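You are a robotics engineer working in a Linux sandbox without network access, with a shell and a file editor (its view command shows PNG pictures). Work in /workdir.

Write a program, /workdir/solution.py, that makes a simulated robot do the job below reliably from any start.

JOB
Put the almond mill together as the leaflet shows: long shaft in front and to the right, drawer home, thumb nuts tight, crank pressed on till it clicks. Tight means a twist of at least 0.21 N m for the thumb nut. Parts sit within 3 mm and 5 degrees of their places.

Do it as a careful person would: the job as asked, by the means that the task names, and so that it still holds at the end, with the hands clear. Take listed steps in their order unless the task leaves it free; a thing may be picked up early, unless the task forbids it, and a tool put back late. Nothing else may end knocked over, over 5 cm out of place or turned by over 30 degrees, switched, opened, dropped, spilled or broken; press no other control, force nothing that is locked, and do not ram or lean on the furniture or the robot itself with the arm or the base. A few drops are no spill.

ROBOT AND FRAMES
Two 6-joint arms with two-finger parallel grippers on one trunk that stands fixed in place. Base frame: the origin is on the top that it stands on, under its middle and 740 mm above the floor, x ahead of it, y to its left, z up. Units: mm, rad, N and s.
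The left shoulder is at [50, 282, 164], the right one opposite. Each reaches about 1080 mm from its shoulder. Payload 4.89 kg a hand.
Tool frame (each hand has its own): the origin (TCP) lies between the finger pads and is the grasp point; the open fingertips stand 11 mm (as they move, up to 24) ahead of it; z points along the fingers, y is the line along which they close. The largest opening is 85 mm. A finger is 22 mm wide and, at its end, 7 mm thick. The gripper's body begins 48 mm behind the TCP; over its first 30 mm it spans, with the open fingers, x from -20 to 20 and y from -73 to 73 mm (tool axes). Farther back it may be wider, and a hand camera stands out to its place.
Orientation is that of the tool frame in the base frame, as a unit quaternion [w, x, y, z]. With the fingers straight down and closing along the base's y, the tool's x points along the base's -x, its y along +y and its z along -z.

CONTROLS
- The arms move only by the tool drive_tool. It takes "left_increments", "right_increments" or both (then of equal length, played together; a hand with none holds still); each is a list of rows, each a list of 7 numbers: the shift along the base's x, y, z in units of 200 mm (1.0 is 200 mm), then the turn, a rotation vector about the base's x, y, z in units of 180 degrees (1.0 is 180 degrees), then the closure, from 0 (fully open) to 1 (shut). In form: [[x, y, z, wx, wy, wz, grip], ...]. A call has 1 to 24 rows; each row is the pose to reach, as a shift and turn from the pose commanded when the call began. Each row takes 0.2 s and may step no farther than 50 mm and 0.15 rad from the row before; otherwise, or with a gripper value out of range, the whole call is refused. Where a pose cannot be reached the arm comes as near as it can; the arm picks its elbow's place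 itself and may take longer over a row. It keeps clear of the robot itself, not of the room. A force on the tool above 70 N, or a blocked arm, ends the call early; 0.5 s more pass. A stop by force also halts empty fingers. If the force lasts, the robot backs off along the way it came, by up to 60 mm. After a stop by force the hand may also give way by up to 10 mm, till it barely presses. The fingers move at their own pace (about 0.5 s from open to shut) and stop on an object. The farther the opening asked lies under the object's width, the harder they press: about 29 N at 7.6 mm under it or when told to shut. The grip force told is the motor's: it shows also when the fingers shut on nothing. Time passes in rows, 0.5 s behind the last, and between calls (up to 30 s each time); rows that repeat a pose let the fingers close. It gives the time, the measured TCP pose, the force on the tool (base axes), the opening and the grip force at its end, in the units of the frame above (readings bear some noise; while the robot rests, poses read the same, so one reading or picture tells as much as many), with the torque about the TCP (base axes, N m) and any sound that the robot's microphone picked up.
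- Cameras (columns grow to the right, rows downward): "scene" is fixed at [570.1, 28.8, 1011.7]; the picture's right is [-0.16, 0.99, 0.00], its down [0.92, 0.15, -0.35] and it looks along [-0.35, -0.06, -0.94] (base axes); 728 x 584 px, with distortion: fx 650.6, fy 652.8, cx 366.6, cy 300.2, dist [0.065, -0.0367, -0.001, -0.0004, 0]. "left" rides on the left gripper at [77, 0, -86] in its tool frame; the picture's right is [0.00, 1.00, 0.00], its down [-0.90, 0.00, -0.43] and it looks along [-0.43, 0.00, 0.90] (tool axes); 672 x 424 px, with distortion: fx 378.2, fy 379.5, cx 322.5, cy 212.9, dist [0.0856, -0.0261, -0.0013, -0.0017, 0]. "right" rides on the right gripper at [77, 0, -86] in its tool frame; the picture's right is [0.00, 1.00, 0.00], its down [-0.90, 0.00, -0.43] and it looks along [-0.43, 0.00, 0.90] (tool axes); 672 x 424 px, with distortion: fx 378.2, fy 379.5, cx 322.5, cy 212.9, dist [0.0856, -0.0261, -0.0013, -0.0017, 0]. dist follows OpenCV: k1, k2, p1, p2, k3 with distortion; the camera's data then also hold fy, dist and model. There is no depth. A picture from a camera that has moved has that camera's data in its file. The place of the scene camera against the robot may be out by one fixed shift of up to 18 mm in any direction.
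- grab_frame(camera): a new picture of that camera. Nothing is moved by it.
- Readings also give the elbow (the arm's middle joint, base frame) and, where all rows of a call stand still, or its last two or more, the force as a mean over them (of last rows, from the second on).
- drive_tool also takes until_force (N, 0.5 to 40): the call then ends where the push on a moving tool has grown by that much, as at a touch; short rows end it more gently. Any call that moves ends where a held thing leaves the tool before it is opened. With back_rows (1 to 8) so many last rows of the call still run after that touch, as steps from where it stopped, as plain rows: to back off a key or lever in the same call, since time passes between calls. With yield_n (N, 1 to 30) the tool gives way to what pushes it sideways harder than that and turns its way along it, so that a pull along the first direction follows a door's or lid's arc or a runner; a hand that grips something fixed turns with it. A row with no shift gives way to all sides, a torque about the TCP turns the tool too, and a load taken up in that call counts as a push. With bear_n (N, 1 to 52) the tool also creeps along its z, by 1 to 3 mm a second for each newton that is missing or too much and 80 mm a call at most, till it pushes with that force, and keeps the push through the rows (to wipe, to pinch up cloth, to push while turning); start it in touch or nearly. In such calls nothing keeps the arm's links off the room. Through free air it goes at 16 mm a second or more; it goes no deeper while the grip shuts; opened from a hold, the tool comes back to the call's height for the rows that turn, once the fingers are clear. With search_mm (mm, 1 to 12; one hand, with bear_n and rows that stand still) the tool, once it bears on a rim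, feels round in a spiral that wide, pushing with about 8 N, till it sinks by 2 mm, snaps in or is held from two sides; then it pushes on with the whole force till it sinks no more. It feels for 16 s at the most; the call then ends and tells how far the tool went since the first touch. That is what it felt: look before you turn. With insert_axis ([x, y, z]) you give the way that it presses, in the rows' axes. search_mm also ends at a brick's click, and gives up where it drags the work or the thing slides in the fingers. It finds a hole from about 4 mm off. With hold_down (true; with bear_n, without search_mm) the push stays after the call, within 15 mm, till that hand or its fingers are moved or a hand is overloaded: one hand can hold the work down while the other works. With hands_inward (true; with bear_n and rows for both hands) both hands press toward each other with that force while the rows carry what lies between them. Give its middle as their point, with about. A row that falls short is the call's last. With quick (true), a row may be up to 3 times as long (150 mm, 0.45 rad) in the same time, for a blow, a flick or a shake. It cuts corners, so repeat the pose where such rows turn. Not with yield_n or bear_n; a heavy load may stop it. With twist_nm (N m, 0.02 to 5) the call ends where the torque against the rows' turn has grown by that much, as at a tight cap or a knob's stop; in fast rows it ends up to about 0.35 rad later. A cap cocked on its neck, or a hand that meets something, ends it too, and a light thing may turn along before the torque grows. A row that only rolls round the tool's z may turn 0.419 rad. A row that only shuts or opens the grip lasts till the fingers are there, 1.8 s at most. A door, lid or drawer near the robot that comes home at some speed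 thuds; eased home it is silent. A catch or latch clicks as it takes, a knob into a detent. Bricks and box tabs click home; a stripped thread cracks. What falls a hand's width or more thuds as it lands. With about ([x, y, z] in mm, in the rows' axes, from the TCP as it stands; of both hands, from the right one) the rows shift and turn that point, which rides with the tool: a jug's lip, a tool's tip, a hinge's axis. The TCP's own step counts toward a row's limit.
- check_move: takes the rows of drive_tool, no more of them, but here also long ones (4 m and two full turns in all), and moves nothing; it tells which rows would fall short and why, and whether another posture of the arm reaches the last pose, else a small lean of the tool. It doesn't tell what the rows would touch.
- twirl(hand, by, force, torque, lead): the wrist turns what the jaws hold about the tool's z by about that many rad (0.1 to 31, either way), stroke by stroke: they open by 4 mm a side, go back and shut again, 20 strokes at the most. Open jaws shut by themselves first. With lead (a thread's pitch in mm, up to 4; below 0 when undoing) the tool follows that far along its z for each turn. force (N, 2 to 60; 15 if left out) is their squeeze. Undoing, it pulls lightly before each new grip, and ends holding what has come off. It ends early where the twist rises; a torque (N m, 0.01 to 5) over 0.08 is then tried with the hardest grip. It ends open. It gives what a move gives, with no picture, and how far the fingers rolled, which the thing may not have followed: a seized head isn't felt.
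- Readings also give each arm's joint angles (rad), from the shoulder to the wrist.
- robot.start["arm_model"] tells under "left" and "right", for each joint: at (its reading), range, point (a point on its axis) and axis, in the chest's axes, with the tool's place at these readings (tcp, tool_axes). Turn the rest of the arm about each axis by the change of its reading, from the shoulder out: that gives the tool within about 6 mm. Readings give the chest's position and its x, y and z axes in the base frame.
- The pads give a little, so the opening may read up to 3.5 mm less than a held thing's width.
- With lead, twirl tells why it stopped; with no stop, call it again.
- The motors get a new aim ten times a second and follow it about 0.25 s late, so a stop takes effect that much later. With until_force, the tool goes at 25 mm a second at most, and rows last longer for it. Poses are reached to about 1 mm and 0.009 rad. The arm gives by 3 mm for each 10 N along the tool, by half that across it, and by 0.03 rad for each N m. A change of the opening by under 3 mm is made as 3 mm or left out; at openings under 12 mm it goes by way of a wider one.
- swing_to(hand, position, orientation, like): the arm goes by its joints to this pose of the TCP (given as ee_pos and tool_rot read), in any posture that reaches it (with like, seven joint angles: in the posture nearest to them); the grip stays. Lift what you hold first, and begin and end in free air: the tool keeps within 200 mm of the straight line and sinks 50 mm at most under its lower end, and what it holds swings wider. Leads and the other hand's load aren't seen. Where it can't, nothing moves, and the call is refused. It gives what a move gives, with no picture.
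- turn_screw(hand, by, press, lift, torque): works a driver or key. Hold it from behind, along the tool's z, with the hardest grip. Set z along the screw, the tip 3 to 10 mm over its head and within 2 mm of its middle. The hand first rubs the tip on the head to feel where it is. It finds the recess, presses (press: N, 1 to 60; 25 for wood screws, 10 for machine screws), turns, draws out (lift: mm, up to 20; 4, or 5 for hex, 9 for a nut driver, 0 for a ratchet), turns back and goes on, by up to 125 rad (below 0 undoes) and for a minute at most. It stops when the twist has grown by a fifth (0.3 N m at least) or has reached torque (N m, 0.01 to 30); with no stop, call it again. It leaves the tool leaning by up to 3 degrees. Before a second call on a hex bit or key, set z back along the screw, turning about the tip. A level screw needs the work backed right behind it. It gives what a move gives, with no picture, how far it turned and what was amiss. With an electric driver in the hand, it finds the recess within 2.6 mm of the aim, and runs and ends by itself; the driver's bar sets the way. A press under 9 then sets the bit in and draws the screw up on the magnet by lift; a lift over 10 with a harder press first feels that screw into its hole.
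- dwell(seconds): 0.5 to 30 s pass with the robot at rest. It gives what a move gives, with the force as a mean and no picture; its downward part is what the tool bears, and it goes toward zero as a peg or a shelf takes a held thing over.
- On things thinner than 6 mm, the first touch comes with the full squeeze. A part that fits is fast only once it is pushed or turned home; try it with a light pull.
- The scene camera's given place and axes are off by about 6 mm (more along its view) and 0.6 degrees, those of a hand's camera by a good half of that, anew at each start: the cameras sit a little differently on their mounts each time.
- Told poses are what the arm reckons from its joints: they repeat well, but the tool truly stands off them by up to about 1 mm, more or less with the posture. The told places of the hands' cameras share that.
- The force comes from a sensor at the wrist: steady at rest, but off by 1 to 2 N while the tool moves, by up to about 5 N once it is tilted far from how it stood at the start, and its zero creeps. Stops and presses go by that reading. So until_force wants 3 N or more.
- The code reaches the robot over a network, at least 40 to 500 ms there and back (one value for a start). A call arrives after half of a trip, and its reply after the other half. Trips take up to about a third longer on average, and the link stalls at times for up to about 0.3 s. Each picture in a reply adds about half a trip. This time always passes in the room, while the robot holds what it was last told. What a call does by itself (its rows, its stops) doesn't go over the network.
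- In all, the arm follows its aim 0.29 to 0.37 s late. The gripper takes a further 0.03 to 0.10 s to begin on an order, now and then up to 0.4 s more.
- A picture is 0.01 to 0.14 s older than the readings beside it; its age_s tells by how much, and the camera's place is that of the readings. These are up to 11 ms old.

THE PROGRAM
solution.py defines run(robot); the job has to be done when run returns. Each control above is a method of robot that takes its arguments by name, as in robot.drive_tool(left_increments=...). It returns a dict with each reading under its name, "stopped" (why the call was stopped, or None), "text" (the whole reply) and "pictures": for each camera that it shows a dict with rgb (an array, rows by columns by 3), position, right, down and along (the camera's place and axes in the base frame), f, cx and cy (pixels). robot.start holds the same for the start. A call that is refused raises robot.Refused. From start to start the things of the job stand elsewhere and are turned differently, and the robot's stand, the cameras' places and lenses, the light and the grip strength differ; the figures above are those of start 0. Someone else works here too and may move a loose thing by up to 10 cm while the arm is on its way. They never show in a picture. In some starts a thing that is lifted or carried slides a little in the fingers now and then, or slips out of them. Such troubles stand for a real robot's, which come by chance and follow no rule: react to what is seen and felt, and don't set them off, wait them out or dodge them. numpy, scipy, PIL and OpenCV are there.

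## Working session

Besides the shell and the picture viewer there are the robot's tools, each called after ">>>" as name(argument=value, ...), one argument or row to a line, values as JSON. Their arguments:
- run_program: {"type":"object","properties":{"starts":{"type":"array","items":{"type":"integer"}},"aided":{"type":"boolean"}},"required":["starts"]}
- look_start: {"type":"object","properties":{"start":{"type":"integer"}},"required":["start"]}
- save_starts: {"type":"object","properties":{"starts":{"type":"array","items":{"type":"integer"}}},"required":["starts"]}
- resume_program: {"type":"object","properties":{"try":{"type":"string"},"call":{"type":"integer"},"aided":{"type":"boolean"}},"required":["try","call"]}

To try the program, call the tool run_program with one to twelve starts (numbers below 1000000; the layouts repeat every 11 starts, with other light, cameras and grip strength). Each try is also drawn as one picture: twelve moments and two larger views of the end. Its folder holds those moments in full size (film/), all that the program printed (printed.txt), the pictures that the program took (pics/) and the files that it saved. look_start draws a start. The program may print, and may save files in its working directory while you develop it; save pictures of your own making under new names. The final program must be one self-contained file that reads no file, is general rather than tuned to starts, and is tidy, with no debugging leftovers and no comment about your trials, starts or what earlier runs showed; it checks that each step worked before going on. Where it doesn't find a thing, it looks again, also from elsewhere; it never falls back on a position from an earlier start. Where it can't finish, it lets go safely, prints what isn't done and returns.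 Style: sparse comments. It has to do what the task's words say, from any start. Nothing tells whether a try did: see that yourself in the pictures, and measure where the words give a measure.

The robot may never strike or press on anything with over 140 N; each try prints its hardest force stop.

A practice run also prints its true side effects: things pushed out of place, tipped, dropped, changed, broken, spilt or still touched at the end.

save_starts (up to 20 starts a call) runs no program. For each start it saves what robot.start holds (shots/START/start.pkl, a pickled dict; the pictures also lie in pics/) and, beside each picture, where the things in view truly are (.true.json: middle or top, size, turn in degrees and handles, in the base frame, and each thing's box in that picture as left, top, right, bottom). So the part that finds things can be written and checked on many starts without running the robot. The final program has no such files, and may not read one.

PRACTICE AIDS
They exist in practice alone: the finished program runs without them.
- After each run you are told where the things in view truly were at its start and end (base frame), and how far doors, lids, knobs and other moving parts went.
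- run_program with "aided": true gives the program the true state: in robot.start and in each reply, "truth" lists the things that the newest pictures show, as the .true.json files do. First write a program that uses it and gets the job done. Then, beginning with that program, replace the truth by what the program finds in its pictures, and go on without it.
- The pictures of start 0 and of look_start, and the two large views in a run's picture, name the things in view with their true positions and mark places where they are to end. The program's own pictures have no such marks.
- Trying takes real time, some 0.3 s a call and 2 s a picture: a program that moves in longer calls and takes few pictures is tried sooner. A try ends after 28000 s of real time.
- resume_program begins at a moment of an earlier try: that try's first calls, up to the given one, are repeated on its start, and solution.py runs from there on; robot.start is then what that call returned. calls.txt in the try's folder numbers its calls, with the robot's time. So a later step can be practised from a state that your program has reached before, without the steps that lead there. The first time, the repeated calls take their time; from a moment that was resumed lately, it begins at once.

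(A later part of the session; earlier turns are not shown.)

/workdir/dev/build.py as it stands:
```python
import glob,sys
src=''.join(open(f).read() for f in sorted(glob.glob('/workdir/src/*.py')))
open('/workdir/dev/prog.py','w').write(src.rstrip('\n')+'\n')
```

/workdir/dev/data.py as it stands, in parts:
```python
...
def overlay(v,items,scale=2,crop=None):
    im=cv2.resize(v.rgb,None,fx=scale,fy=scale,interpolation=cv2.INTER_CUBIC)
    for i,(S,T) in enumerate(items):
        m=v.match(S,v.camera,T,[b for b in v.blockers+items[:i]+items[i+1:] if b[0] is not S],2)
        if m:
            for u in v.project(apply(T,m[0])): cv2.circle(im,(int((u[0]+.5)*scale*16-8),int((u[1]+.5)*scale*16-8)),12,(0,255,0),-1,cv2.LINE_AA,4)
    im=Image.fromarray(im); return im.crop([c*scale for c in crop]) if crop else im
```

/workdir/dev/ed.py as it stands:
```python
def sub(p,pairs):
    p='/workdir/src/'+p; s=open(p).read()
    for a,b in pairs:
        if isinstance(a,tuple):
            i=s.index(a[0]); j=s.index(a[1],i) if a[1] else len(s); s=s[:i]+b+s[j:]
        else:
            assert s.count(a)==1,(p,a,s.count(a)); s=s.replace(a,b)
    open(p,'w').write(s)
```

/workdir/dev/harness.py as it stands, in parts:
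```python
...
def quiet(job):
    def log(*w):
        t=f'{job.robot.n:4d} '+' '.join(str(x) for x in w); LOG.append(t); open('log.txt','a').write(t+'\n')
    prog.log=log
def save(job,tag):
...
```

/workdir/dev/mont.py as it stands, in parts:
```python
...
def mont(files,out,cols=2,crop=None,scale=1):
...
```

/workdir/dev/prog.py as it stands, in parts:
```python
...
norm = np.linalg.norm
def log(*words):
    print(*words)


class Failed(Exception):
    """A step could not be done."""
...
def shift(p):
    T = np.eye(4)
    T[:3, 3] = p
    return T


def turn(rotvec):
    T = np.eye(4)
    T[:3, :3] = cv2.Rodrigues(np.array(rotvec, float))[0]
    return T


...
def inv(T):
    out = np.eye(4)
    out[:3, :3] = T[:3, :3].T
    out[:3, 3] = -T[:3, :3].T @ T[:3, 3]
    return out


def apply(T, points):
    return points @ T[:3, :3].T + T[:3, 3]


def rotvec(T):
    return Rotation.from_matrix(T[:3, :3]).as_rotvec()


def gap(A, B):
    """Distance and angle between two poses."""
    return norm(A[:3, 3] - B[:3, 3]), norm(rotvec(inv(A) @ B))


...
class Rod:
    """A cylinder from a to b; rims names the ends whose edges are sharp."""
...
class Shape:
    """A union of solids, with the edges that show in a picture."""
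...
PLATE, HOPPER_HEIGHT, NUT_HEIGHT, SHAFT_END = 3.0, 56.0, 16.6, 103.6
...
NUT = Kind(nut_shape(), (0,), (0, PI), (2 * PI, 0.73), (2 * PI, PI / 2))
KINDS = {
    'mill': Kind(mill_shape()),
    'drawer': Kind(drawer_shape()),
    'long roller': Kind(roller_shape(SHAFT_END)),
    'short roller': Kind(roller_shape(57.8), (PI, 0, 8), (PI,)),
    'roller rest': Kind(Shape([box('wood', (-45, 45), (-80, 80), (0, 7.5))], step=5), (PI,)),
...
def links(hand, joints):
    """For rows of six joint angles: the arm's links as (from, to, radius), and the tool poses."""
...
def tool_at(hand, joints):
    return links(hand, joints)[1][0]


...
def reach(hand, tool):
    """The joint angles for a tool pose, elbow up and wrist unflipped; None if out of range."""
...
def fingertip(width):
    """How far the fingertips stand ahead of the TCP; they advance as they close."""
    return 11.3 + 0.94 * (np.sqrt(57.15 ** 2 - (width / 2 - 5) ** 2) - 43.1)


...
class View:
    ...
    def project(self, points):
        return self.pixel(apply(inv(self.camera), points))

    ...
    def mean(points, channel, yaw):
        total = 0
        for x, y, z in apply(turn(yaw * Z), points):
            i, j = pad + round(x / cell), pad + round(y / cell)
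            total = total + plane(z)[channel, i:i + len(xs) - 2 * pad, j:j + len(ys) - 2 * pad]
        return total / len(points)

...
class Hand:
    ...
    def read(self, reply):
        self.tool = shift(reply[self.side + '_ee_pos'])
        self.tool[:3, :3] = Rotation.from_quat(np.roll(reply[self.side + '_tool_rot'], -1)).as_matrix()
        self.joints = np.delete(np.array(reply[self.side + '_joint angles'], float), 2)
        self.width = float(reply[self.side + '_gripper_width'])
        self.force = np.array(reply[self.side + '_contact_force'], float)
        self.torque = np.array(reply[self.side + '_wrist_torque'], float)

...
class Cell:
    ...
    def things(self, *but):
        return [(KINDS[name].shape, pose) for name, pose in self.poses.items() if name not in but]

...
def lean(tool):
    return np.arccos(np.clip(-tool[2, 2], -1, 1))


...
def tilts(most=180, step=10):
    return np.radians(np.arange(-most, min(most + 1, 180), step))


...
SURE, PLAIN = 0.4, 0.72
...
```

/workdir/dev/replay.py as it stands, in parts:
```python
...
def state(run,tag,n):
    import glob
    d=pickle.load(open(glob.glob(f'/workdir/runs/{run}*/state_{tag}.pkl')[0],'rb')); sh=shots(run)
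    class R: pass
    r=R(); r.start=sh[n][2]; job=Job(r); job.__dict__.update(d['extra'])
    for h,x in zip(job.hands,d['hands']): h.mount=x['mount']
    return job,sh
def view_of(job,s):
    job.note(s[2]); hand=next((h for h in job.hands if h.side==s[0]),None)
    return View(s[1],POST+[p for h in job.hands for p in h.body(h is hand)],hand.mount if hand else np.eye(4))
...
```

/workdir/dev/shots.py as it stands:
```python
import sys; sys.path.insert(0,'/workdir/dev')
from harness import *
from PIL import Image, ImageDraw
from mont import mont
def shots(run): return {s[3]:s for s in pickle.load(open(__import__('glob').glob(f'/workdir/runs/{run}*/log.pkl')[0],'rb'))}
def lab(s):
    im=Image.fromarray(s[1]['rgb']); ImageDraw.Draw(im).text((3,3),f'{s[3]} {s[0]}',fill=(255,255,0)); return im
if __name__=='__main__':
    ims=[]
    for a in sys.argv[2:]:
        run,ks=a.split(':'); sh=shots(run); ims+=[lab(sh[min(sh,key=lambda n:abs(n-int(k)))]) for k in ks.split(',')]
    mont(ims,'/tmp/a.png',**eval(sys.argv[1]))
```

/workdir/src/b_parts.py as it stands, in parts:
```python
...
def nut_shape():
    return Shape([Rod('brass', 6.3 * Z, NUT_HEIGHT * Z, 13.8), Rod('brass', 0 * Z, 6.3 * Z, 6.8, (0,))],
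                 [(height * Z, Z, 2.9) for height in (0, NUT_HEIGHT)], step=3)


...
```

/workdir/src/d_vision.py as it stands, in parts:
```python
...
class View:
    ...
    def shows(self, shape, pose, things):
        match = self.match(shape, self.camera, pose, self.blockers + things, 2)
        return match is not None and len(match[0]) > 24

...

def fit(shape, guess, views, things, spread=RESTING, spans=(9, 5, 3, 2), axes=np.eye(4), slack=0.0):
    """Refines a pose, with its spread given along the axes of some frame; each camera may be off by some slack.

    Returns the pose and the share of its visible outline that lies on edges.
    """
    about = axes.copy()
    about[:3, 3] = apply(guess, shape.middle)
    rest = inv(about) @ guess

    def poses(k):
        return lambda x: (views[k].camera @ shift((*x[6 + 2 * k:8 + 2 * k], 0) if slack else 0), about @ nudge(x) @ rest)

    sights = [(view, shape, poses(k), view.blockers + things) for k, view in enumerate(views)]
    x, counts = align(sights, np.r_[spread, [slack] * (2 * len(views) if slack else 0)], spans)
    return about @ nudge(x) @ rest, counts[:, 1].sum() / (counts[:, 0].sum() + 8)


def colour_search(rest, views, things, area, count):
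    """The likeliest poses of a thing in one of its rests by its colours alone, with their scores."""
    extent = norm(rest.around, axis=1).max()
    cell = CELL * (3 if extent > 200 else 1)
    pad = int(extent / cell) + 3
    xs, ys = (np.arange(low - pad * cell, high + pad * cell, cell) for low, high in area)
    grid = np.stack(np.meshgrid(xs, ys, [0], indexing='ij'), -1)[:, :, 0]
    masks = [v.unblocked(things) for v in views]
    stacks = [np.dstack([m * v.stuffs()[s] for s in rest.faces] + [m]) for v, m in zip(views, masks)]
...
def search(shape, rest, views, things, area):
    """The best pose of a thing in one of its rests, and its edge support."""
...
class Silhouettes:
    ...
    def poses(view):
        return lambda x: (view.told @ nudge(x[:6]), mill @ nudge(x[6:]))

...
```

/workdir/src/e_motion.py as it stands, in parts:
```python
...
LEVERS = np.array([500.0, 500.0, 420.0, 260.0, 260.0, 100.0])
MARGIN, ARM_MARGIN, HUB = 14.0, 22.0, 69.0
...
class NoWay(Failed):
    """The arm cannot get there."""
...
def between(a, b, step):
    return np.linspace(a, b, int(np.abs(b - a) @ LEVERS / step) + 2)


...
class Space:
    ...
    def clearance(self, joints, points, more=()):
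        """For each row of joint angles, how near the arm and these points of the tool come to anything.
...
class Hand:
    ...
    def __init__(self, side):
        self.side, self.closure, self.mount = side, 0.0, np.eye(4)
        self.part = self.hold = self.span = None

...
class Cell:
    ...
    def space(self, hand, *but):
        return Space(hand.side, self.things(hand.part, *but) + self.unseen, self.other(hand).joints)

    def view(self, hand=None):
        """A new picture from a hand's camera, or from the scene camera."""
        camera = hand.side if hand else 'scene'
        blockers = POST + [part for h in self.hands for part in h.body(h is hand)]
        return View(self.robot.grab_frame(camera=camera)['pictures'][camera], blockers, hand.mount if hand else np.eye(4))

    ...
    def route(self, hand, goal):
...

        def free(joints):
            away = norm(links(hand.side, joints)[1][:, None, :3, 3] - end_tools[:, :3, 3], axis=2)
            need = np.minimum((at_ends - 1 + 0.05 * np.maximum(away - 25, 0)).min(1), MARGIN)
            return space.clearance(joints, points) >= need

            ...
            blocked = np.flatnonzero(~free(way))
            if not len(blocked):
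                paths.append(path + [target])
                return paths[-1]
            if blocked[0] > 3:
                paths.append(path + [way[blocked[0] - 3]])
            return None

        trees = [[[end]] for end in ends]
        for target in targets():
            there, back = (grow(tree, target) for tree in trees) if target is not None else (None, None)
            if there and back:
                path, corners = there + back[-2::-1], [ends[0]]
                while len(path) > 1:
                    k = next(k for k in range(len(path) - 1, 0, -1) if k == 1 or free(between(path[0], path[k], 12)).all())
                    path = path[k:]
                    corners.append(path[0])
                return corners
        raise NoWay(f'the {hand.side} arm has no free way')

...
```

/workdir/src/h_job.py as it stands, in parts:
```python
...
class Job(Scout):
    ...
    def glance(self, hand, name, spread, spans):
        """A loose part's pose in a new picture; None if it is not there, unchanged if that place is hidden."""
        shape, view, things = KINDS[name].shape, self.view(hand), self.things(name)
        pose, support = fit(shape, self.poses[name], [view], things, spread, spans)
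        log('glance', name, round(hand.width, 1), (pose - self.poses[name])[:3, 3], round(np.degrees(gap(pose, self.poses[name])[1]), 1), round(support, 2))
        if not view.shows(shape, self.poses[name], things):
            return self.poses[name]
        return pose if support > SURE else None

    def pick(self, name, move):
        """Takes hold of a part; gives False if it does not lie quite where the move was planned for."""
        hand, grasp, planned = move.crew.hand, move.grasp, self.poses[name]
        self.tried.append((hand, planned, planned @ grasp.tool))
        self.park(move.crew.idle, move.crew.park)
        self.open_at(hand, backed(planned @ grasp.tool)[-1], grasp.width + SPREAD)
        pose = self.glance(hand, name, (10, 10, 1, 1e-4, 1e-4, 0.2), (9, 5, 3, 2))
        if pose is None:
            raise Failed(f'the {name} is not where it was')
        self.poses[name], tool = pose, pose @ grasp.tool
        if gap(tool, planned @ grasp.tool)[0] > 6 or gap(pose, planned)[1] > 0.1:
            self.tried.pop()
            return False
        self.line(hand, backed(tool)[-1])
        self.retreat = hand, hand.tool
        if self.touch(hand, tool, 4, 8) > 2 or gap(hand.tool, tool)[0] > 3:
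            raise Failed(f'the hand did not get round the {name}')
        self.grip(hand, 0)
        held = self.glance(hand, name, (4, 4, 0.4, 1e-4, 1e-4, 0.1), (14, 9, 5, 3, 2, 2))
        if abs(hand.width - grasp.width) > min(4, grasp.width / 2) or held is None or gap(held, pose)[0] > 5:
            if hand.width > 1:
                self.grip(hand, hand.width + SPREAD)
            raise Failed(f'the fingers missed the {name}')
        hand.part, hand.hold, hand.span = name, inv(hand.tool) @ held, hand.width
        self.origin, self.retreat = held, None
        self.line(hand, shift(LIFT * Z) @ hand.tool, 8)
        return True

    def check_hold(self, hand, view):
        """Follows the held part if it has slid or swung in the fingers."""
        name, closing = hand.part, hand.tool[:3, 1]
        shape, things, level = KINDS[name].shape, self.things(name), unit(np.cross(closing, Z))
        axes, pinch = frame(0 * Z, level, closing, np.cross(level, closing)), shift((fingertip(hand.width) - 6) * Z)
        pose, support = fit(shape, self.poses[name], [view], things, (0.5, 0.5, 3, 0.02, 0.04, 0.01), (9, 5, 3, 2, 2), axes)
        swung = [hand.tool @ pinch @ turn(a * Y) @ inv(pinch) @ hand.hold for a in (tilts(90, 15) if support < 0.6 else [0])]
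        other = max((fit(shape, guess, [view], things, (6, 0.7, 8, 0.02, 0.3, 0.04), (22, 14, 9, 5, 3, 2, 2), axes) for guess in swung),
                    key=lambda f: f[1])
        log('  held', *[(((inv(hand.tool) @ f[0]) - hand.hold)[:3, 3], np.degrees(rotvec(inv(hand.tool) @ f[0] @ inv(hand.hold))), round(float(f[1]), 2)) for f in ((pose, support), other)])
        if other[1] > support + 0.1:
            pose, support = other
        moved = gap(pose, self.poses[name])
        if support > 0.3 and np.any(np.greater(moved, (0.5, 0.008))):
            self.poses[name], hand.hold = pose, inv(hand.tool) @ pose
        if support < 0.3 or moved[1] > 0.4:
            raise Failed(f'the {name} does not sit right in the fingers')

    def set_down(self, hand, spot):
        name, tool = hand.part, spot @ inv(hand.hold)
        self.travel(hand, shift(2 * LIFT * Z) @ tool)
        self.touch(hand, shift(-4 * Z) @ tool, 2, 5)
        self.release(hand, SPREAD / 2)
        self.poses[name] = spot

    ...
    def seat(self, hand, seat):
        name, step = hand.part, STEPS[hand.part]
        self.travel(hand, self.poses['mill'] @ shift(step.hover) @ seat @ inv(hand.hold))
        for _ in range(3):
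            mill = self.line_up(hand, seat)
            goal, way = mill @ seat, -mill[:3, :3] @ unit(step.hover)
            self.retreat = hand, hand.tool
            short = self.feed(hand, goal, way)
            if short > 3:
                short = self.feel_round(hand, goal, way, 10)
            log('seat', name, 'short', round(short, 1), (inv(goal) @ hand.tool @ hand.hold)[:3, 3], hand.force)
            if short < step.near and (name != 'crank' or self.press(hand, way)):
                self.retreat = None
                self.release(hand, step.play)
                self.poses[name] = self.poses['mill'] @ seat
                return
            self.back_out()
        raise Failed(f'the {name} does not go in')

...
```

```bash
cd /workdir && python3 - <<'EOF'
import sys; sys.path.insert(0,'dev')
from ed import sub
sub('d_vision.py',[
("axes=np.eye(4), slack=0.0):\n    \"\"\"Refines","axes=np.eye(4), slack=0.0, pivot=None):\n    \"\"\"Refines"),
("    about[:3, 3] = apply(guess, shape.middle)\n","    about[:3, 3] = apply(guess, shape.middle) if pivot is None else pivot\n"),
])
EOF
python3 dev/build.py; cat > dev/holds.py <<'EOF'
"""test set of hold checks: (run, name, pick view, ref pose, list of check views)"""
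import sys,re,glob; sys.path.insert(0,'/workdir/dev')
from replay import *
def cases(run):
    L=open(f'/workdir/runs/{run}/log.txt').read().split('\n'); tag=None; cur=None; out=[]; fresh=False
    for l in L:
        w=l.split()
        if len(w)<2: continue
        n=int(w[0]) if w[0].isdigit() else 0
        if w[1]=='==': tag=w[3]; fresh=True; cur=None
        elif w[1]=='plan':
            name=re.search(r'plan (.*?) (left|right)',l); cur=dict(tag=tag,name=name[1],side=name[2],g=[],h=[]) if fresh else None; fresh=False
            if cur: out.append(cur)
        elif cur and (w[1] in('glance','grip') or w[1:3]==['close','look']): cur['g'].append(n)
        elif cur and w[1]=='held': cur['h'].append(n)
        elif w[1]=='PRINT' or w[1]=='INJECT': cur=None
    return [c for c in out if len(c['g'])==2 and c['h']]
def load_case(run,c,cache={}):
    job,sh=state(run,c['tag'],c['g'][0]); name=c['name']; shape=KINDS[name].shape
    hand=next(h for h in job.hands if h.side==c['side']); th=job.things(name)
    v=view_of(job,sh[c['g'][0]]); p,s=fit(shape,job.poses[name],[v],th,(10,10,1,1e-4,1e-4,.2),(9,5,3,2))
    v=view_of(job,sh[c['g'][1]]); p,s=fit(shape,p,[v],th,(4,4,.4,1e-4,1e-4,.1),(14,9,5,3,2,2))
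    hold=inv(hand.tool)@p; pick=(v,hand.tool,hand.width,s); checks=[]
    for n in c['h']:
        v=view_of(job,sh[n]); checks.append((n,v,hand.tool,hand.width))
    return name,shape,th,hold,pick,checks
def follow(shape,guess,tool,width,view,things):
    pinch=tool@shift((fingertip(width)-6)*Z); out=[]
    for a in tilts(45,9):
        pose,s=fit(shape,pinch@turn(a*Y)@inv(pinch)@guess,[view],things,(3,.4,3,.01,.15,.01),(18,9,5,3,2,2),tool,pivot=pinch[:3,3])
        D=inv(pinch)@pose@inv(guess)@pinch
        out.append((s-0.02*norm(D[:3,3]),s,D,pose))
    return max(out,key=lambda f:f[0])
if __name__=='__main__':
  for pat in sys.argv[1:]:
    for d in sorted(glob.glob(f'/workdir/runs/{pat}*')):
        run=d.split('/')[-1]
        for c in cases(run):
            name,shape,th,hold,pick,checks=load_case(run,c); row=[]
            for n,v,tool,width in checks[:1]+checks[1:][-1:]:
                pinch=apply(tool,(fingertip(width)-6)*Z)
                p,s=fit(shape,tool@hold,[v],th,(.5,.5,.5,.01,.02,.01),(5,3,2,2),tool,pivot=pinch)
                t=f'{n}: {s:.2f}'
                if s<0.9*pick[3]:
                    sc,s2,D,_=follow(shape,tool@hold,tool,width,v,th); t+=f' -> {s2:.2f}{"*" if sc>s+.03 else " "} x{D[0,3]:.1f} z{D[2,3]:.1f} a{np.degrees(rotvec(D)[1]):.0f}'
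                row.append(t)
            if any('->' in t for t in row): print(run[:3]+run[9:],name,c['g'][1],f'{pick[3]:.2f} |',' | '.join(row),flush=True)
EOF
(OMP_NUM_THREADS=1 timeout 560 python3 dev/holds.py 033_start3 026_start2[2-6] > /tmp/h1.txt 2>&1 & OMP_NUM_THREADS=1 timeout 560 python3 dev/holds.py 033_start4 026_start2[7-9] 026_start3 > /tmp/h2.txt 2>&1; wait); cat /tmp/h1.txt /tmp/h2.txt | sort -k2,2 -s
```

```text
02623 crank 371 0.78 | 374: 0.59 -> 0.62  x-0.6 z0.1 a-0
03342 crank 364 0.63 | 367: 0.52 -> 0.56* x0.3 z0.4 a1
03343 crank 361 0.77 | 364: 0.67 -> 0.67  x-0.1 z0.5 a1 | 368: 0.64 -> 0.75* x-0.5 z0.7 a1
02632 drawer 36 0.66 | 39: 0.57 -> 0.63* x-0.6 z0.6 a-1 | 41: 0.59 -> 0.61  x-0.4 z1.0 a-0
03335 first nut 121 0.77 | 126: 0.69 -> 0.75* x-0.2 z1.0 a2 | 128: 0.71
03336 first nut 140 0.69 | 144: 0.47 -> 0.67* x-0.6 z1.1 a-5 | 148: 0.59 -> 0.64  x-0.8 z1.1 a-3
03339 first nut 130 0.77 | 134: 0.61 -> 0.70* x-0.9 z1.3 a2 | 140: 0.75
02622 first nut 138 0.67 | 141: 0.50 -> 0.66* x-0.8 z2.9 a2 | 145: 0.52 -> 0.67* x-1.0 z2.6 a2
03340 first nut 128 0.76 | 132: 0.62 -> 0.71* x0.0 z1.2 a-2 | 138: 0.71
03342 first nut 131 0.72 | 134: 0.51 -> 0.69* x-0.4 z1.9 a-3 | 136: 0.62 -> 0.72* x-0.3 z1.4 a-4
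02630 first nut 132 0.81 | 137: 0.48 -> 0.62* x-1.0 z0.8 a3
02631 first nut 124 0.70 | 127: 0.58 -> 0.70* x0.3 z0.5 a-4
02632 first nut 124 0.84 | 128: 0.45 -> 0.68* x-1.5 z0.4 a4 | 132: 0.49 -> 0.68* x-1.5 z0.5 a4
03339 hopper 109 0.69 | 113: 0.49 -> 0.75* x2.6 z0.2 a-0 | 115: 0.44 -> 0.75* x2.7 z0.3 a-0
03343 hopper 105 0.71 | 109: 0.63 -> 0.60  x1.6 z-0.3 a-0 | 113: 0.64
02628 hopper 105 0.68 | 109: 0.55 -> 0.57  x-1.7 z-0.3 a-0 | 115: 0.59 -> 0.62  x-1.7 z-0.4 a-0
03334 lid 414 0.77 | 418: 0.55 -> 0.62* x-1.0 z0.8 a0 | 422: 0.57 -> 0.60  x-0.8 z1.0 a0
03336 lid 601 0.86 | 604: 0.63 -> 0.88* x-1.5 z6.0 a0 | 628: 0.68 -> 0.88* x-1.7 z5.4 a-1
03337 lid 417 0.46 | 421: 0.41 -> 0.68* x-1.8 z0.4 a3 | 427: 0.39 -> 0.67* x-1.6 z0.4 a3
02624 lid 443 0.65 | 447: 0.59 -> 0.68* x2.4 z-0.7 a2 | 451: 0.53 -> 0.69* x2.0 z-0.7 a2
03342 lid 389 0.74 | 392: 0.18 -> 0.49* x0.7 z-2.4 a26
03343 lid 387 0.75 | 390: 0.64 -> 0.82* x-1.9 z-0.4 a3 | 394: 0.76
02628 lid 435 0.82 | 438: 0.72 -> 0.72  x0.2 z1.2 a1 | 444: 0.64 -> 0.70  x-0.4 z1.9 a-0
02630 lid 440 0.69 | 443: 0.34 -> 0.34  x-0.4 z1.2 a-6 | 449: 0.20 -> 0.36* x1.2 z-0.5 a-43
02631 lid 384 0.78 | 388: 0.66 -> 0.65  x0.6 z-0.5 a2
03336 long roller 61 0.84 | 64: 0.65 -> 0.88* x1.8 z3.2 a-4 | 66: 0.66 -> 0.91* x1.3 z3.4 a-5
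02622 long roller 65 0.81 | 68: 0.64 -> 0.79* x-0.3 z2.3 a-1 | 72: 0.65 -> 0.82* x1.0 z2.1 a-6
02624 long roller 65 0.74 | 68: 0.44 -> 0.77* x-2.0 z4.8 a12 | 70: 0.42 -> 0.75* x-0.6 z4.8 a7
03341 long roller 63 0.90 | 66: 0.81 -> 0.81  x0.2 z-0.1 a0 | 68: 0.79 -> 0.79  x0.3 z0.2 a1
02630 long roller 67 0.85 | 70: 0.81 | 74: 0.75 -> 0.75  x-0.0 z-0.4 a0
03338 second nut 335 0.71 | 338: 0.58 -> 0.72* x-1.3 z1.4 a-0 | 340: 0.60 -> 0.70* x-1.4 z1.1 a-0
02622 second nut 259 0.73 | 262: 0.56 -> 0.74* x-0.5 z2.1 a2 | 268: 0.55 -> 0.73* x-0.6 z2.8 a2
02624 second nut 277 0.80 | 281: 0.61 -> 0.68  x-1.6 z1.9 a2
03340 second nut 249 0.74 | 252: 0.50 -> 0.68* x-0.1 z1.5 a-3 | 254: 0.58 -> 0.69* x-1.3 z1.6 a3
03341 second nut 248 0.77 | 252: 0.62 -> 0.72* x-1.2 z0.8 a3 | 254: 0.57 -> 0.72* x-1.8 z1.3 a2
03343 second nut 242 0.85 | 246: 0.65 -> 0.69* x-0.2 z0.3 a5 | 250: 0.56 -> 0.83* x-1.2 z2.0 a1
02629 second nut 248 0.84 | 252: 0.66 -> 0.75* x-0.8 z0.8 a3 | 254: 0.62 -> 0.74* x-0.3 z0.2 a7
02631 second nut 241 0.76 | 245: 0.47 -> 0.72* x-0.1 z3.3 a2 | 247: 0.54 -> 0.74* x-0.2 z3.5 a1
03336 short roller 80 0.73 | 83: 0.64 -> 0.67  x0.5 z-1.0 a1 | 89: 0.66
02622 short roller 85 0.71 | 88: 0.33 -> 0.68* x-0.5 z8.1 a-7 | 90: 0.36 -> 0.68* x-0.1 z8.3 a-7
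02623 short roller 83 0.84 | 87: 0.71 -> 0.67  x0.1 z-0.1 a0 | 89: 0.70 -> 0.68  x0.0 z-0.3 a0
03340 short roller 86 0.82 | 90: 0.69 -> 0.67  x0.6 z0.3 a2 | 92: 0.79
03343 short roller 84 0.77 | 88: 0.66 -> 0.70  x-0.6 z-0.9 a8 | 90: 0.71
02628 short roller 82 0.73 | 86: 0.51 -> 0.71* x1.6 z3.8 a-5 | 90: 0.51 -> 0.67* x1.4 z4.0 a-5
02631 short roller 80 0.76 | 84: 0.67 -> 0.74  x-0.8 z2.3 a7 | 86: 0.67 -> 0.77* x0.6 z1.9 a1
```

```bash
cd /workdir && python3 - <<'EOF'
import sys; sys.path.insert(0,'dev')
from ed import sub
sub('d_vision.py',[
("def colour_search(",'''def follow(shape, pose, pinch, view, things, before):
    """A held part's pose and its support, which was higher before if the part has slid or swung about the pinch."""
    def moved(move, spread=(3, 0.4, 3, 0.02, 0.08, 0.02), spans=(18, 9, 5, 3, 2, 2)):
        new, support = fit(shape, pinch @ move @ inv(pinch) @ pose, [view], things, spread, spans, pinch, pivot=pinch[:3, 3])
        return support - np.dot(gap(pinch, new @ inv(pose) @ pinch), (0.015, 0.2)), new, support

    best = moved(np.eye(4), (0.5, 0.5, 0.5, 0.01, 0.02, 0.01), (5, 3, 2, 2))
    slides = [shift(far * pinch[2, :3] * (-1, 0, -1)) for far in range(0, 12, 3)]
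    swings = [turn(angle * Y) for angle in np.radians(range(-70, 71, 10))]
    for share, moves in ((0.9, slides), (0.8, swings)):
        if best[2] < share * before:
            best = max([best, *map(moved, moves)], key=lambda f: f[0])
    return best[1:]


def colour_search('''),
])
sub('h_job.py',[
(("    def check_hold(","    def set_down("),'''    def check_hold(self, hand, view):
        """Follows the held part if it has slid or swung in the fingers."""
        name, pinch = hand.part, hand.tool @ shift((fingertip(hand.width) - 6) * Z)
        pose, support = follow(KINDS[name].shape, self.poses[name], pinch, view, self.things(name), hand.support)
        log('  held', (inv(pinch) @ pose @ inv(self.poses[name]) @ pinch)[:3, 3], np.degrees(rotvec(inv(pinch) @ pose @ inv(self.poses[name]) @ pinch)), round(hand.support, 2), round(support, 2))
        moved = gap(pose, self.poses[name])
        if support > 0.3 and np.any(np.greater(moved, (0.5, 0.008))):
            self.poses[name], hand.hold = pose, inv(hand.tool) @ pose
        if support < max(0.3, 0.55 * hand.support) or moved[1] > 0.4:
            raise Failed(f'the {name} does not sit right in the fingers')
        hand.support = support

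'''),
("""        if not view.shows(shape, self.poses[name], things):
            return self.poses[name]
        return pose if support > SURE else None
""","""        if not view.shows(shape, self.poses[name], things):
            return self.poses[name], SURE
        return pose if support > SURE else None, support
"""),
('''"""A loose part's pose in a new picture; None if it is not there, unchanged if that place is hidden."""''',
 '''"""A loose part's pose in a new picture, and its support; None if it is gone, unchanged if it is hidden."""'''),
("        pose = self.glance(hand, name, (10,","        pose, _ = self.glance(hand, name, (10,"),
("        held = self.glance(","        held, hand.support = self.glance("),
("            if short < step.near and (name","            if -5 < short < step.near and (name"),
])
sub('e_motion.py',[("self.part = self.hold = self.span = None","self.part = self.hold = self.span = self.support = None")])
s=open('dev/holds.py').read()
s=s[:s.index('def follow')]+'''if __name__=='__main__':
  for pat in sys.argv[1:]:
    for d in sorted(glob.glob(f'/workdir/runs/{pat}*')):
        run=d.split('/')[-1]
        for c in cases(run):
            name,shape,th,hold,pick,checks=load_case(run,c); row=[]; ref=pick[3]; show=False
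            for n,v,tool,width in checks[:3]:
                pinch=tool@shift((fingertip(width)-6)*Z)
                p,s=follow(shape,tool@hold,pinch,v,th,ref); D=inv(pinch)@p@inv(tool@hold)@pinch; ref=s
                g=gap(D,np.eye(4)); show|=g[0]>1.3 or g[1]>.05 or s<.7*pick[3]
                if g[0]>.5 or g[1]>.008: hold=inv(tool)@p
                row.append(f'{s:.2f} x{D[0,3]:.1f} z{D[2,3]:.1f} a{np.degrees(rotvec(D)[1]):.0f}')
            if show: print(run[:3]+run[9:],name,c['g'][1],f'{pick[3]:.2f} |',' | '.join(row),flush=True)
'''
open('dev/holds.py','w').write(s)
EOF
python3 dev/build.py; (OMP_NUM_THREADS=1 timeout 560 python3 dev/holds.py 033_start3 026_start2[2-6] > /tmp/h1.txt 2>&1 & OMP_NUM_THREADS=1 timeout 560 python3 dev/holds.py 033_start4 026_start2[7-9] 026_start3 > /tmp/h2.txt 2>&1; wait); cat /tmp/h1.txt /tmp/h2.txt | sort -k2,2 -s
```

```text
02630 drawer 36 0.59 | 0.57 x-0.2 z0.2 a-1 | 0.59 x-0.3 z1.9 a0 | 0.60 x-0.2 z0.0 a-0
03339 first nut 130 0.77 | 0.68 x-1.1 z1.8 a-1 | 0.68 x0.1 z0.0 a0 | 0.70 x-0.0 z0.1 a0
02622 first nut 138 0.67 | 0.65 x-0.6 z2.6 a2 | 0.69 x0.2 z0.2 a-0 | 0.66 x-0.3 z-0.1 a-0
03340 first nut 128 0.76 | 0.76 x-0.4 z1.8 a-3 | 0.68 x0.1 z-0.4 a-0 | 0.67 x0.2 z0.0 a0
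03342 first nut 131 0.72 | 0.65 x-1.2 z2.1 a3 | 0.56 x-0.6 z0.4 a0
03344 first nut 155 0.60 | 0.65 x1.2 z0.7 a-0 | 0.65 x-0.3 z-0.3 a0 | 0.64 x-0.1 z-0.2 a0
02628 first nut 130 0.69 | 0.85 x-1.0 z-0.9 a-0 | 0.81 x0.1 z0.0 a0
02630 first nut 132 0.81 | 0.65 x-2.4 z2.9 a1
02631 first nut 124 0.70 | 0.74 x0.2 z0.7 a-3
02632 first nut 124 0.84 | 0.68 x-2.3 z2.1 a1 | 0.66 x-0.0 z-0.0 a0 | 0.66 x0.1 z-0.0 a0
03334 hopper 133 0.65 | 0.67 x1.4 z0.2 a-0 | 0.72 x0.2 z-0.1 a0
03335 hopper 100 0.75 | 0.78 x-0.4 z-0.1 a-0 | 0.77 x0.3 z0.2 a0
03337 hopper 102 0.65 | 0.67 x1.5 z0.2 a0 | 0.71 x0.1 z0.1 a0
03339 hopper 109 0.69 | 0.75 x2.5 z0.3 a-0 | 0.75 x0.2 z-0.0 a0
02623 hopper 104 0.72 | 0.72 x0.7 z-0.2 a-0 | 0.75 x0.4 z0.2 a0
03340 hopper 107 0.73 | 0.71 x0.9 z-0.2 a0 | 0.76 x0.4 z0.3 a0
03342 hopper 110 0.72 | 0.77 x1.6 z0.3 a-0 | 0.79 x0.3 z-0.2 a-0
03343 hopper 105 0.71 | 0.63 x1.2 z0.1 a-0 | 0.67 x0.3 z-0.1 a-0 | 0.68 x0.0 z-0.0 a-0
02628 hopper 105 0.68 | 0.57 x-1.7 z-0.3 a-0 | 0.68 x-0.5 z-0.0 a-0 | 0.68 x0.2 z0.2 a0
02629 hopper 103 0.77 | 0.73 x-0.6 z-0.1 a0 | 0.78 x0.3 z-0.0 a-0
02630 hopper 109 0.73 | 0.69 x1.0 z-0.3 a-0 | 0.76 x0.3 z0.1 a0 | 0.74 x0.1 z0.2 a0
02631 hopper 101 0.74 | 0.67 x1.5 z0.0 a-0 | 0.75 x-0.1 z-0.3 a-0 | 0.76 x-0.5 z-0.4 a0
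02632 hopper 103 0.73 | 0.69 x-0.6 z-0.2 a-0 | 0.75 x-0.2 z0.3 a-0
03334 lid 414 0.77 | 0.63 x-1.0 z0.9 a0 | 0.60 x0.1 z0.1 a0 | 0.62 x0.2 z0.1 a0
03335 lid 598 0.64 | 0.59 x-1.4 z0.1 a-1 | 0.61 x0.0 z0.2 a0
03336 lid 601 0.86 | 0.88 x-1.5 z6.2 a0 | 0.89 x0.0 z-0.3 a-0 | 0.89 x-0.2 z-0.1 a-0
03337 lid 417 0.46 | 0.61 x0.7 z-2.6 a3 | 0.64 x-0.3 z-0.1 a-0 | 0.64 x0.1 z0.1 a-0
02623 lid 393 0.59 | 0.69 x-0.9 z-0.4 a-0 | 0.69 x-0.1 z0.6 a0 | 0.70 x-0.2 z0.2 a-0
02624 lid 443 0.65 | 0.66 x2.3 z-0.3 a2 | 0.68 x-0.1 z0.0 a-0 | 0.66 x-0.3 z-0.0 a0
03342 lid 389 0.74 | 0.66 x2.0 z1.8 a32
03343 lid 387 0.75 | 0.73 x-1.6 z-0.3 a2 | 0.68 x0.0 z-0.3 a0 | 0.79 x-0.3 z0.4 a-1
02628 lid 435 0.82 | 0.79 x-0.4 z1.5 a0 | 0.75 x-0.1 z-0.0 a0 | 0.76 x0.1 z-0.0 a0
02629 lid 491 0.67 | 0.68 x-1.9 z0.2 a0 | 0.72 x-0.0 z-0.0 a0 | 0.71 x-0.2 z0.3 a0
02630 lid 440 0.69 | 0.41 x1.6 z2.6 a-2 | 0.38 x-0.1 z0.0 a-0 | 0.40 x0.0 z2.3 a-4
03336 long roller 61 0.84 | 0.86 x0.5 z3.1 a0 | 0.91 x-0.4 z0.0 a-1
03338 long roller 64 0.70 | 0.71 x0.7 z1.2 a1 | 0.73 x0.0 z0.6 a-0 | 0.77 x-0.3 z-0.0 a-0
02622 long roller 65 0.81 | 0.79 x-0.5 z2.4 a-0 | 0.76 x-0.0 z-0.0 a-0 | 0.81 x-0.2 z-0.3 a-0
02624 long roller 65 0.74 | 0.77 x0.9 z4.7 a1 | 0.76 x0.1 z0.1 a0
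03338 second nut 335 0.71 | 0.72 x-1.2 z1.3 a-0 | 0.70 x-0.3 z-0.1 a-0
02622 second nut 259 0.73 | 0.74 x-0.6 z2.4 a2 | 0.73 x0.1 z0.1 a-0 | 0.73 x-0.1 z-0.0 a0
02624 second nut 277 0.80 | 0.70 x-2.0 z2.5 a1
03340 second nut 249 0.74 | 0.70 x-0.5 z1.9 a-3 | 0.71 x-0.2 z-0.1 a0
03341 second nut 248 0.77 | 0.74 x-1.5 z1.5 a1 | 0.70 x-0.4 z0.1 a-0
03343 second nut 242 0.85 | 0.72 x-1.7 z2.9 a0 | 0.74 x0.0 z-0.0 a0 | 0.77 x-0.1 z-0.1 a0
02629 second nut 248 0.84 | 0.74 x-1.2 z1.4 a2 | 0.67 x0.3 z0.3 a0
02631 second nut 241 0.76 | 0.66 x-0.3 z3.7 a1 | 0.72 x-0.1 z0.1 a0
03336 short roller 80 0.73 | 0.67 x0.7 z-1.0 a1 | 0.71 x-0.3 z0.2 a-0 | 0.70 x-0.1 z0.0 a-0
02622 short roller 85 0.71 | 0.70 x-2.3 z8.0 a-1 | 0.69 x0.2 z0.3 a1
03343 short roller 84 0.77 | 0.71 x1.2 z-1.0 a1 | 0.73 x0.1 z0.1 a0
02628 short roller 82 0.73 | 0.66 x0.2 z3.7 a-0 | 0.74 x0.2 z0.1 a0 | 0.70 x-0.3 z-0.0 a-1
02631 short roller 80 0.76 | 0.74 x0.9 z2.2 a1 | 0.75 x-0.1 z-0.2 a-0
```

```bash
cd /workdir && cat > /tmp/n.py <<'EOF'
import sys; sys.path.insert(0,'/workdir/dev')
from holds import *
from data import overlay
ims=[]
for d in sorted(glob.glob('/workdir/runs/033_start*')):
    run=d.split('/')[-1]
    for c in cases(run):
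        if 'nut' not in c['name']: continue
        name,shape,th,hold,pick,checks=load_case(run,c); row=[]
        for v,tool,width in [pick[:3]]+[k[1:] for k in checks[:1]]:
            pinch=tool@shift((fingertip(width)-6)*Z)
            p,s=fit(shape,tool@hold,[v],th,(3,.4,3,.02,.02,.02),(9,5,3,2,2),pinch,pivot=pinch[:3,3]); D=inv(pinch)@p@inv(tool@hold)@pinch
            row.append(f'{s:.2f} x{D[0,3]:.1f} z{D[2,3]:.1f} a{np.degrees(rotvec(D)[1]):.0f}')
            if run[-2:] in('41','43','38','40') and len(ims)<12 and name[0]=='s':
                u=v.project(apply(tool@hold,shape.middle)).astype(int); ims.append(overlay(v,[(shape,tool@hold)],3,(u[0]-65,u[1]-60,u[0]+65,u[1]+60)))
        print(run,name,'lean %.0f'%np.degrees(lean(pick[1])),f'{pick[3]:.2f}',row,flush=True)
mont(ims,'/tmp/a.png',cols=4,scale=1)
EOF
OMP_NUM_THREADS=1 timeout 560 python3 /tmp/n.py
```

```text
033_start34 first nut lean 0 0.65 ['0.55 x-0.7 z0.9 a1', '0.70 x-1.9 z1.7 a-0']
033_start34 second nut lean 15 0.62 ['0.75 x0.4 z-1.1 a2', '0.80 x-0.5 z0.1 a2']
033_start35 first nut lean 0 0.77 ['0.77 x0.0 z-0.1 a0', '0.65 x-0.3 z1.5 a-0']
033_start36 first nut lean 15 0.69 ['0.72 x-0.4 z0.6 a-0', '0.53 x-1.2 z-0.2 a0']
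033_start36 second nut lean 0 0.68 ['0.67 x-0.2 z0.1 a0', '0.69 x0.4 z-0.0 a-0']
033_start37 first nut lean 0 0.71 ['0.75 x-0.0 z-0.0 a1', '0.71 x-0.1 z0.7 a-0']
033_start37 second nut lean 0 0.62 ['0.66 x0.1 z-0.4 a1', '0.76 x-0.4 z0.2 a0']
033_start38 second nut lean 0 0.71 ['0.67 x-0.2 z0.1 a1', '0.70 x-1.2 z1.3 a-0']
033_start39 first nut lean 0 0.77 ['0.84 x-0.6 z0.9 a0', '0.68 x-1.0 z1.7 a-0']
033_start39 second nut lean 15 0.71 ['0.74 x0.2 z-0.6 a2', '0.81 x-1.5 z1.1 a1']
033_start40 first nut lean 0 0.76 ['0.79 x0.0 z-0.0 a0', '0.58 x0.2 z0.8 a-0']
033_start40 second nut lean 15 0.74 ['0.61 x-0.6 z0.9 a0', '0.64 x-0.3 z1.5 a-1']
033_start41 first nut lean 15 0.74 ['0.77 x0.1 z-0.1 a1', '0.84 x-0.5 z0.1 a1']
033_start41 second nut lean 0 0.77 ['0.77 x-0.2 z0.3 a0', '0.64 x-1.2 z1.4 a0']
033_start42 first nut lean 15 0.72 ['0.70 x-0.6 z1.0 a-0', '0.58 x-2.1 z3.3 a1']
033_start42 second nut lean 15 0.66 ['0.77 x-0.4 z0.1 a2', '0.79 x-0.0 z-1.0 a1']
033_start43 first nut lean 15 0.62 ['0.68 x-0.2 z0.3 a0', '0.55 x-2.4 z3.4 a1']
033_start43 second nut lean 0 0.85 ['0.85 x-0.2 z0.3 a0', '0.69 x-1.1 z2.1 a1']
033_start44 first nut lean 0 0.60 ['0.68 x0.2 z-0.7 a1', '0.64 x1.5 z0.2 a-0']
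033_start44 second nut lean 0 0.68 ['0.73 x0.0 z-0.2 a1', '0.70 x0.9 z0.8 a1']
```

View /tmp/a.png

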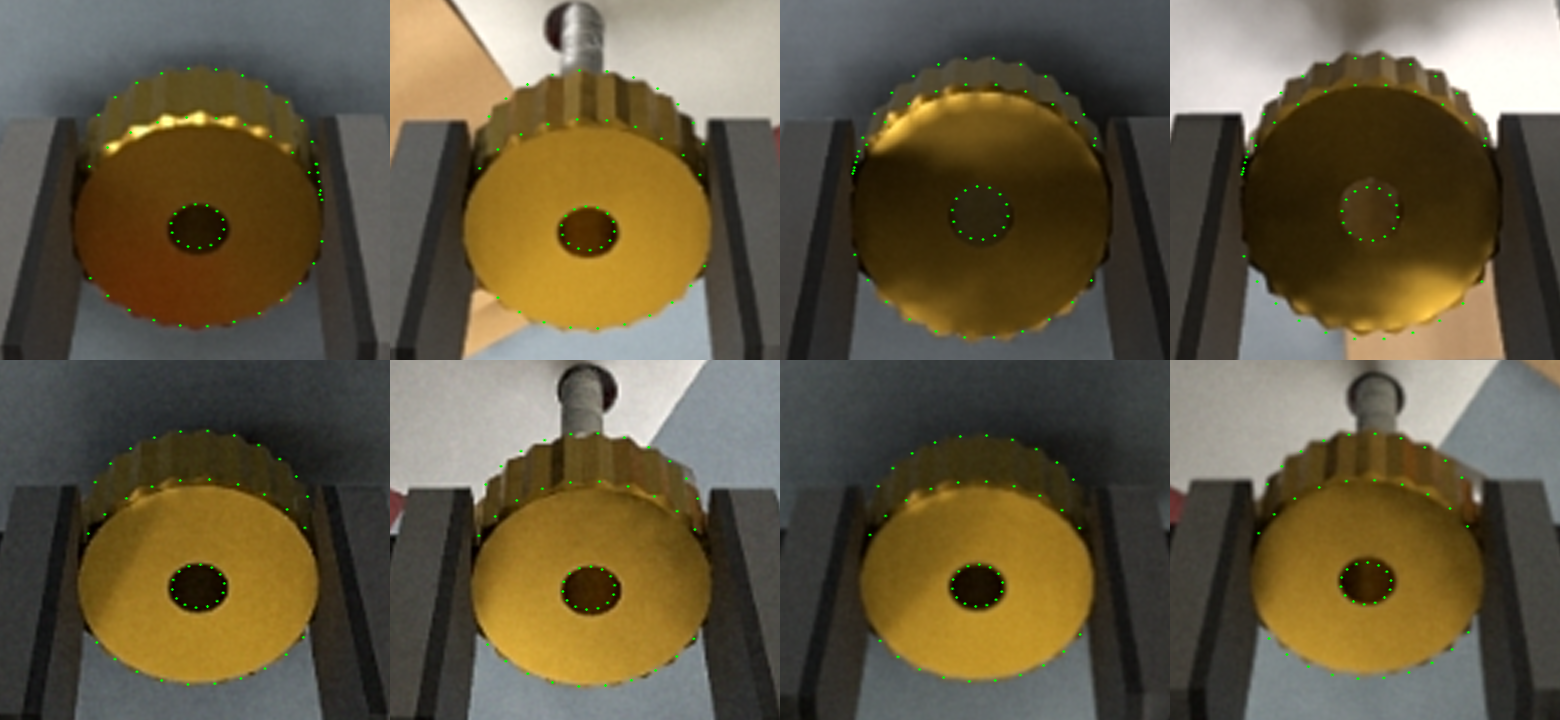

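```bash
cd /workdir && cat > /tmp/n.py <<'EOF'
import sys; sys.path.insert(0,'/workdir/dev')
from holds import *
C=[(d.split('/')[-1],c) for d in sorted(glob.glob('/workdir/runs/033_start*')) for c in cases(d.split('/')[-1]) if 'nut' in c['name']]
for r,hole in eval(sys.argv[1]):
    NUT.shape=Shape([Rod('brass', 6.3 * Z, NUT_HEIGHT * Z, r), Rod('brass', 0 * Z, 6.3 * Z, 6.8, (0,))],[(height * Z, Z, hole) for height in (0, NUT_HEIGHT)], step=3)
    R=[]
    for run,c in C:
        name,shape,th,hold,pick,checks=load_case(run,c); row=[pick[3]]
        for v,tool,width in [pick[:3]]+[k[1:] for k in checks[:1]]:
            pinch=tool@shift((fingertip(width)-6)*Z)
            p,s=fit(shape,tool@hold,[v],th,(3,.4,3,.02,.02,.02),(9,5,3,2,2),pinch,pivot=pinch[:3,3]); D=inv(pinch)@p@inv(tool@hold)@pinch
            row+=[s,D[0,3],D[2,3]]
        R.append(row)
    print(r,hole,np.mean(R,0),np.std(R,0),flush=True)
EOF
(OMP_NUM_THREADS=1 timeout 560 python3 /tmp/n.py "[(13.8,2.9),(13.6,3.05)]" & OMP_NUM_THREADS=1 timeout 560 python3 /tmp/n.py "[(13.45,3.05),(13.3,3.05)]"; wait)
```

```text
13.8 2.9 [ 0.7   0.72 -0.17  0.12  0.69 -0.64  1.03] [0.06 0.07 0.31 0.54 0.08 0.97 1.09]
13.45 3.05 [ 0.69  0.76  0.74 -1.03  0.76  0.35 -0.2 ] [0.08 0.06 0.44 0.49 0.09 1.   0.77]
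13.6 3.05 [ 0.7   0.76  0.35 -0.52  0.76 -0.09  0.37] [0.08 0.07 0.4  0.52 0.1  1.05 0.89]
13.3 3.05 [ 0.66  0.76  1.25 -1.69  0.77  0.89 -0.95] [0.07 0.06 0.51 0.64 0.08 0.9  0.69]
```

```bash
cd /workdir && python3 - <<'EOF'
import sys; sys.path.insert(0,'dev')
from ed import sub
sub('b_parts.py',[("NUT_HEIGHT * Z, 13.8)","NUT_HEIGHT * Z, 13.6)"),("Z, Z, 2.9) for height","Z, Z, 3.05) for height")])
sub('e_motion.py',[
(("        def free(joints):","        trees = [[[end]]"),'''        def free(joints, margin):
            away = norm(links(hand.side, joints)[1][:, None, :3, 3] - end_tools[:, :3, 3], axis=2)
            need = np.minimum((at_ends - 1 + 0.05 * np.maximum(away - 25, 0)).min(1), margin)
            return space.clearance(joints, points) >= need

        def targets(count):
            yield goal
            for height, tool in product(range(30, 240, 30), end_tools):
                yield reach(hand.side, shift(height * Z) @ tool)
            rng = np.random.default_rng(count)
            for scatter in np.linspace(60, 300, count):
                tool = tool_at(hand.side, ends[0] + np.clip(rng.uniform(-0.3, 1.3), 0, 1) * (goal - ends[0]))
                offset = scatter * rng.uniform(0.2, 1) * (0.6 * rng.normal(size=3) + 0.5 * Z)
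                yield reach(hand.side, shift(offset) @ tool @ turn(rng.normal(size=3) * scatter / 1000))

        def grow(paths, target, margin):
            path = min(paths, key=lambda p: norm((p[-1] - target) * LEVERS))
            way = between(path[-1], target, 12)
            blocked = np.flatnonzero(~free(way, margin))
            if not len(blocked):
                paths.append(path + [target])
                return paths[-1]
            if blocked[0] > 3:
                paths.append(path + [way[blocked[0] - 3]])
            return None

        def shortened(path, margin):
            corners = [path[0]]
            while len(path) > 1:
                k = next(k for k in range(len(path) - 1, 0, -1) if k == 1 or free(between(path[0], path[k], 12), margin).all())
                path = path[k:]
                corners.append(path[0])
            return corners

'''),
(("        trees = [[[end]]","        raise NoWay(f'the {hand.side} arm has no free way')"),'''        for margin, count in ((MARGIN, 50), (0.7 * MARGIN, 60), (0.4 * MARGIN, 200)):
            trees = [[[end]] for end in ends]
            for target in targets(count):
                there, back = (grow(tree, target, margin) for tree in trees) if target is not None else (None, None)
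                if there and back:
                    log('route', margin) if margin < MARGIN else 0
                    return shortened(there + back[-2::-1], margin)
'''),
])
s=open('src/e_motion.py').read().replace("log('route', margin) if margin < MARGIN else 0","log(*(('route', margin) if margin < MARGIN else ()))"); open('src/e_motion.py','w').write(s)
s=open('dev/harness.py').read().replace("    def log(*w):\n","    def log(*w):\n        if not w: return\n"); open('dev/harness.py','w').write(s)
EOF
python3 dev/build.py; python3 dev/shots.py "dict(cols=3,scale=0.8)" 026_start30:440,443,449; grep -A22 "plan lid" runs/026_start30/log.txt | grep -v "  mill\|  base" | sed 's/array//g; s/  */ /g' | cut -c1-150 | head -20
```

```text
 430 plan lid left [ 330. -310. 330.] room 5.0 tilt 30 30
 436 close look lid [ 0.48 -1.18 0.14] 0.0 0.76
 440 grip 19.6 [-0.3 0.6 2.3] [ 0.22 -0.97 0.67] 0.2 0.69
 443 held (([-0.46, 1.29, 0.22]), ([-0.29, -1.02, 1.08]), 0.34) (([2.74, 1.26, 6.52]), ([-0.07, -2.62, 1.08]), 0.38)
 445 held (([-0.55, 1.15, 0.66]), ([-0.83, -2.16, 0.83]), 0.37) (([-2.55, 0.64, 2.4 ]), ([-0.03, -9.5 , 0.26]), 0.38)
 447 held (([-0.48, 1.96, 1.2 ]), ([-0.38, -1.33, 0.54]), 0.46) (([-8.78, 2.28, 11.6 ]), ([ 0.59, -14.8 , 0.18]), 0.36)
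 449 held (([-0.02, 0.09, 0.12]), ([-0. , 0.63, 0.37]), 0.43) (([1.89, 3.67, 3.85]), ([-1.26, -1.56, 1.21]), 0.46)
 451 [451] drive_tool stopped: stopped in row 10 (left hand): the held thing left the tool; the commanded pose is now the measured one
 451 PRINT Trying again: the lid slipped out of the hand.
 456 search lid None 0 0
 460 search lid None 0 0
 462 search lid None 0 0
 466 search lid None 0 0
 471 search lid None 0 0
 476 search lid None 0 0
```

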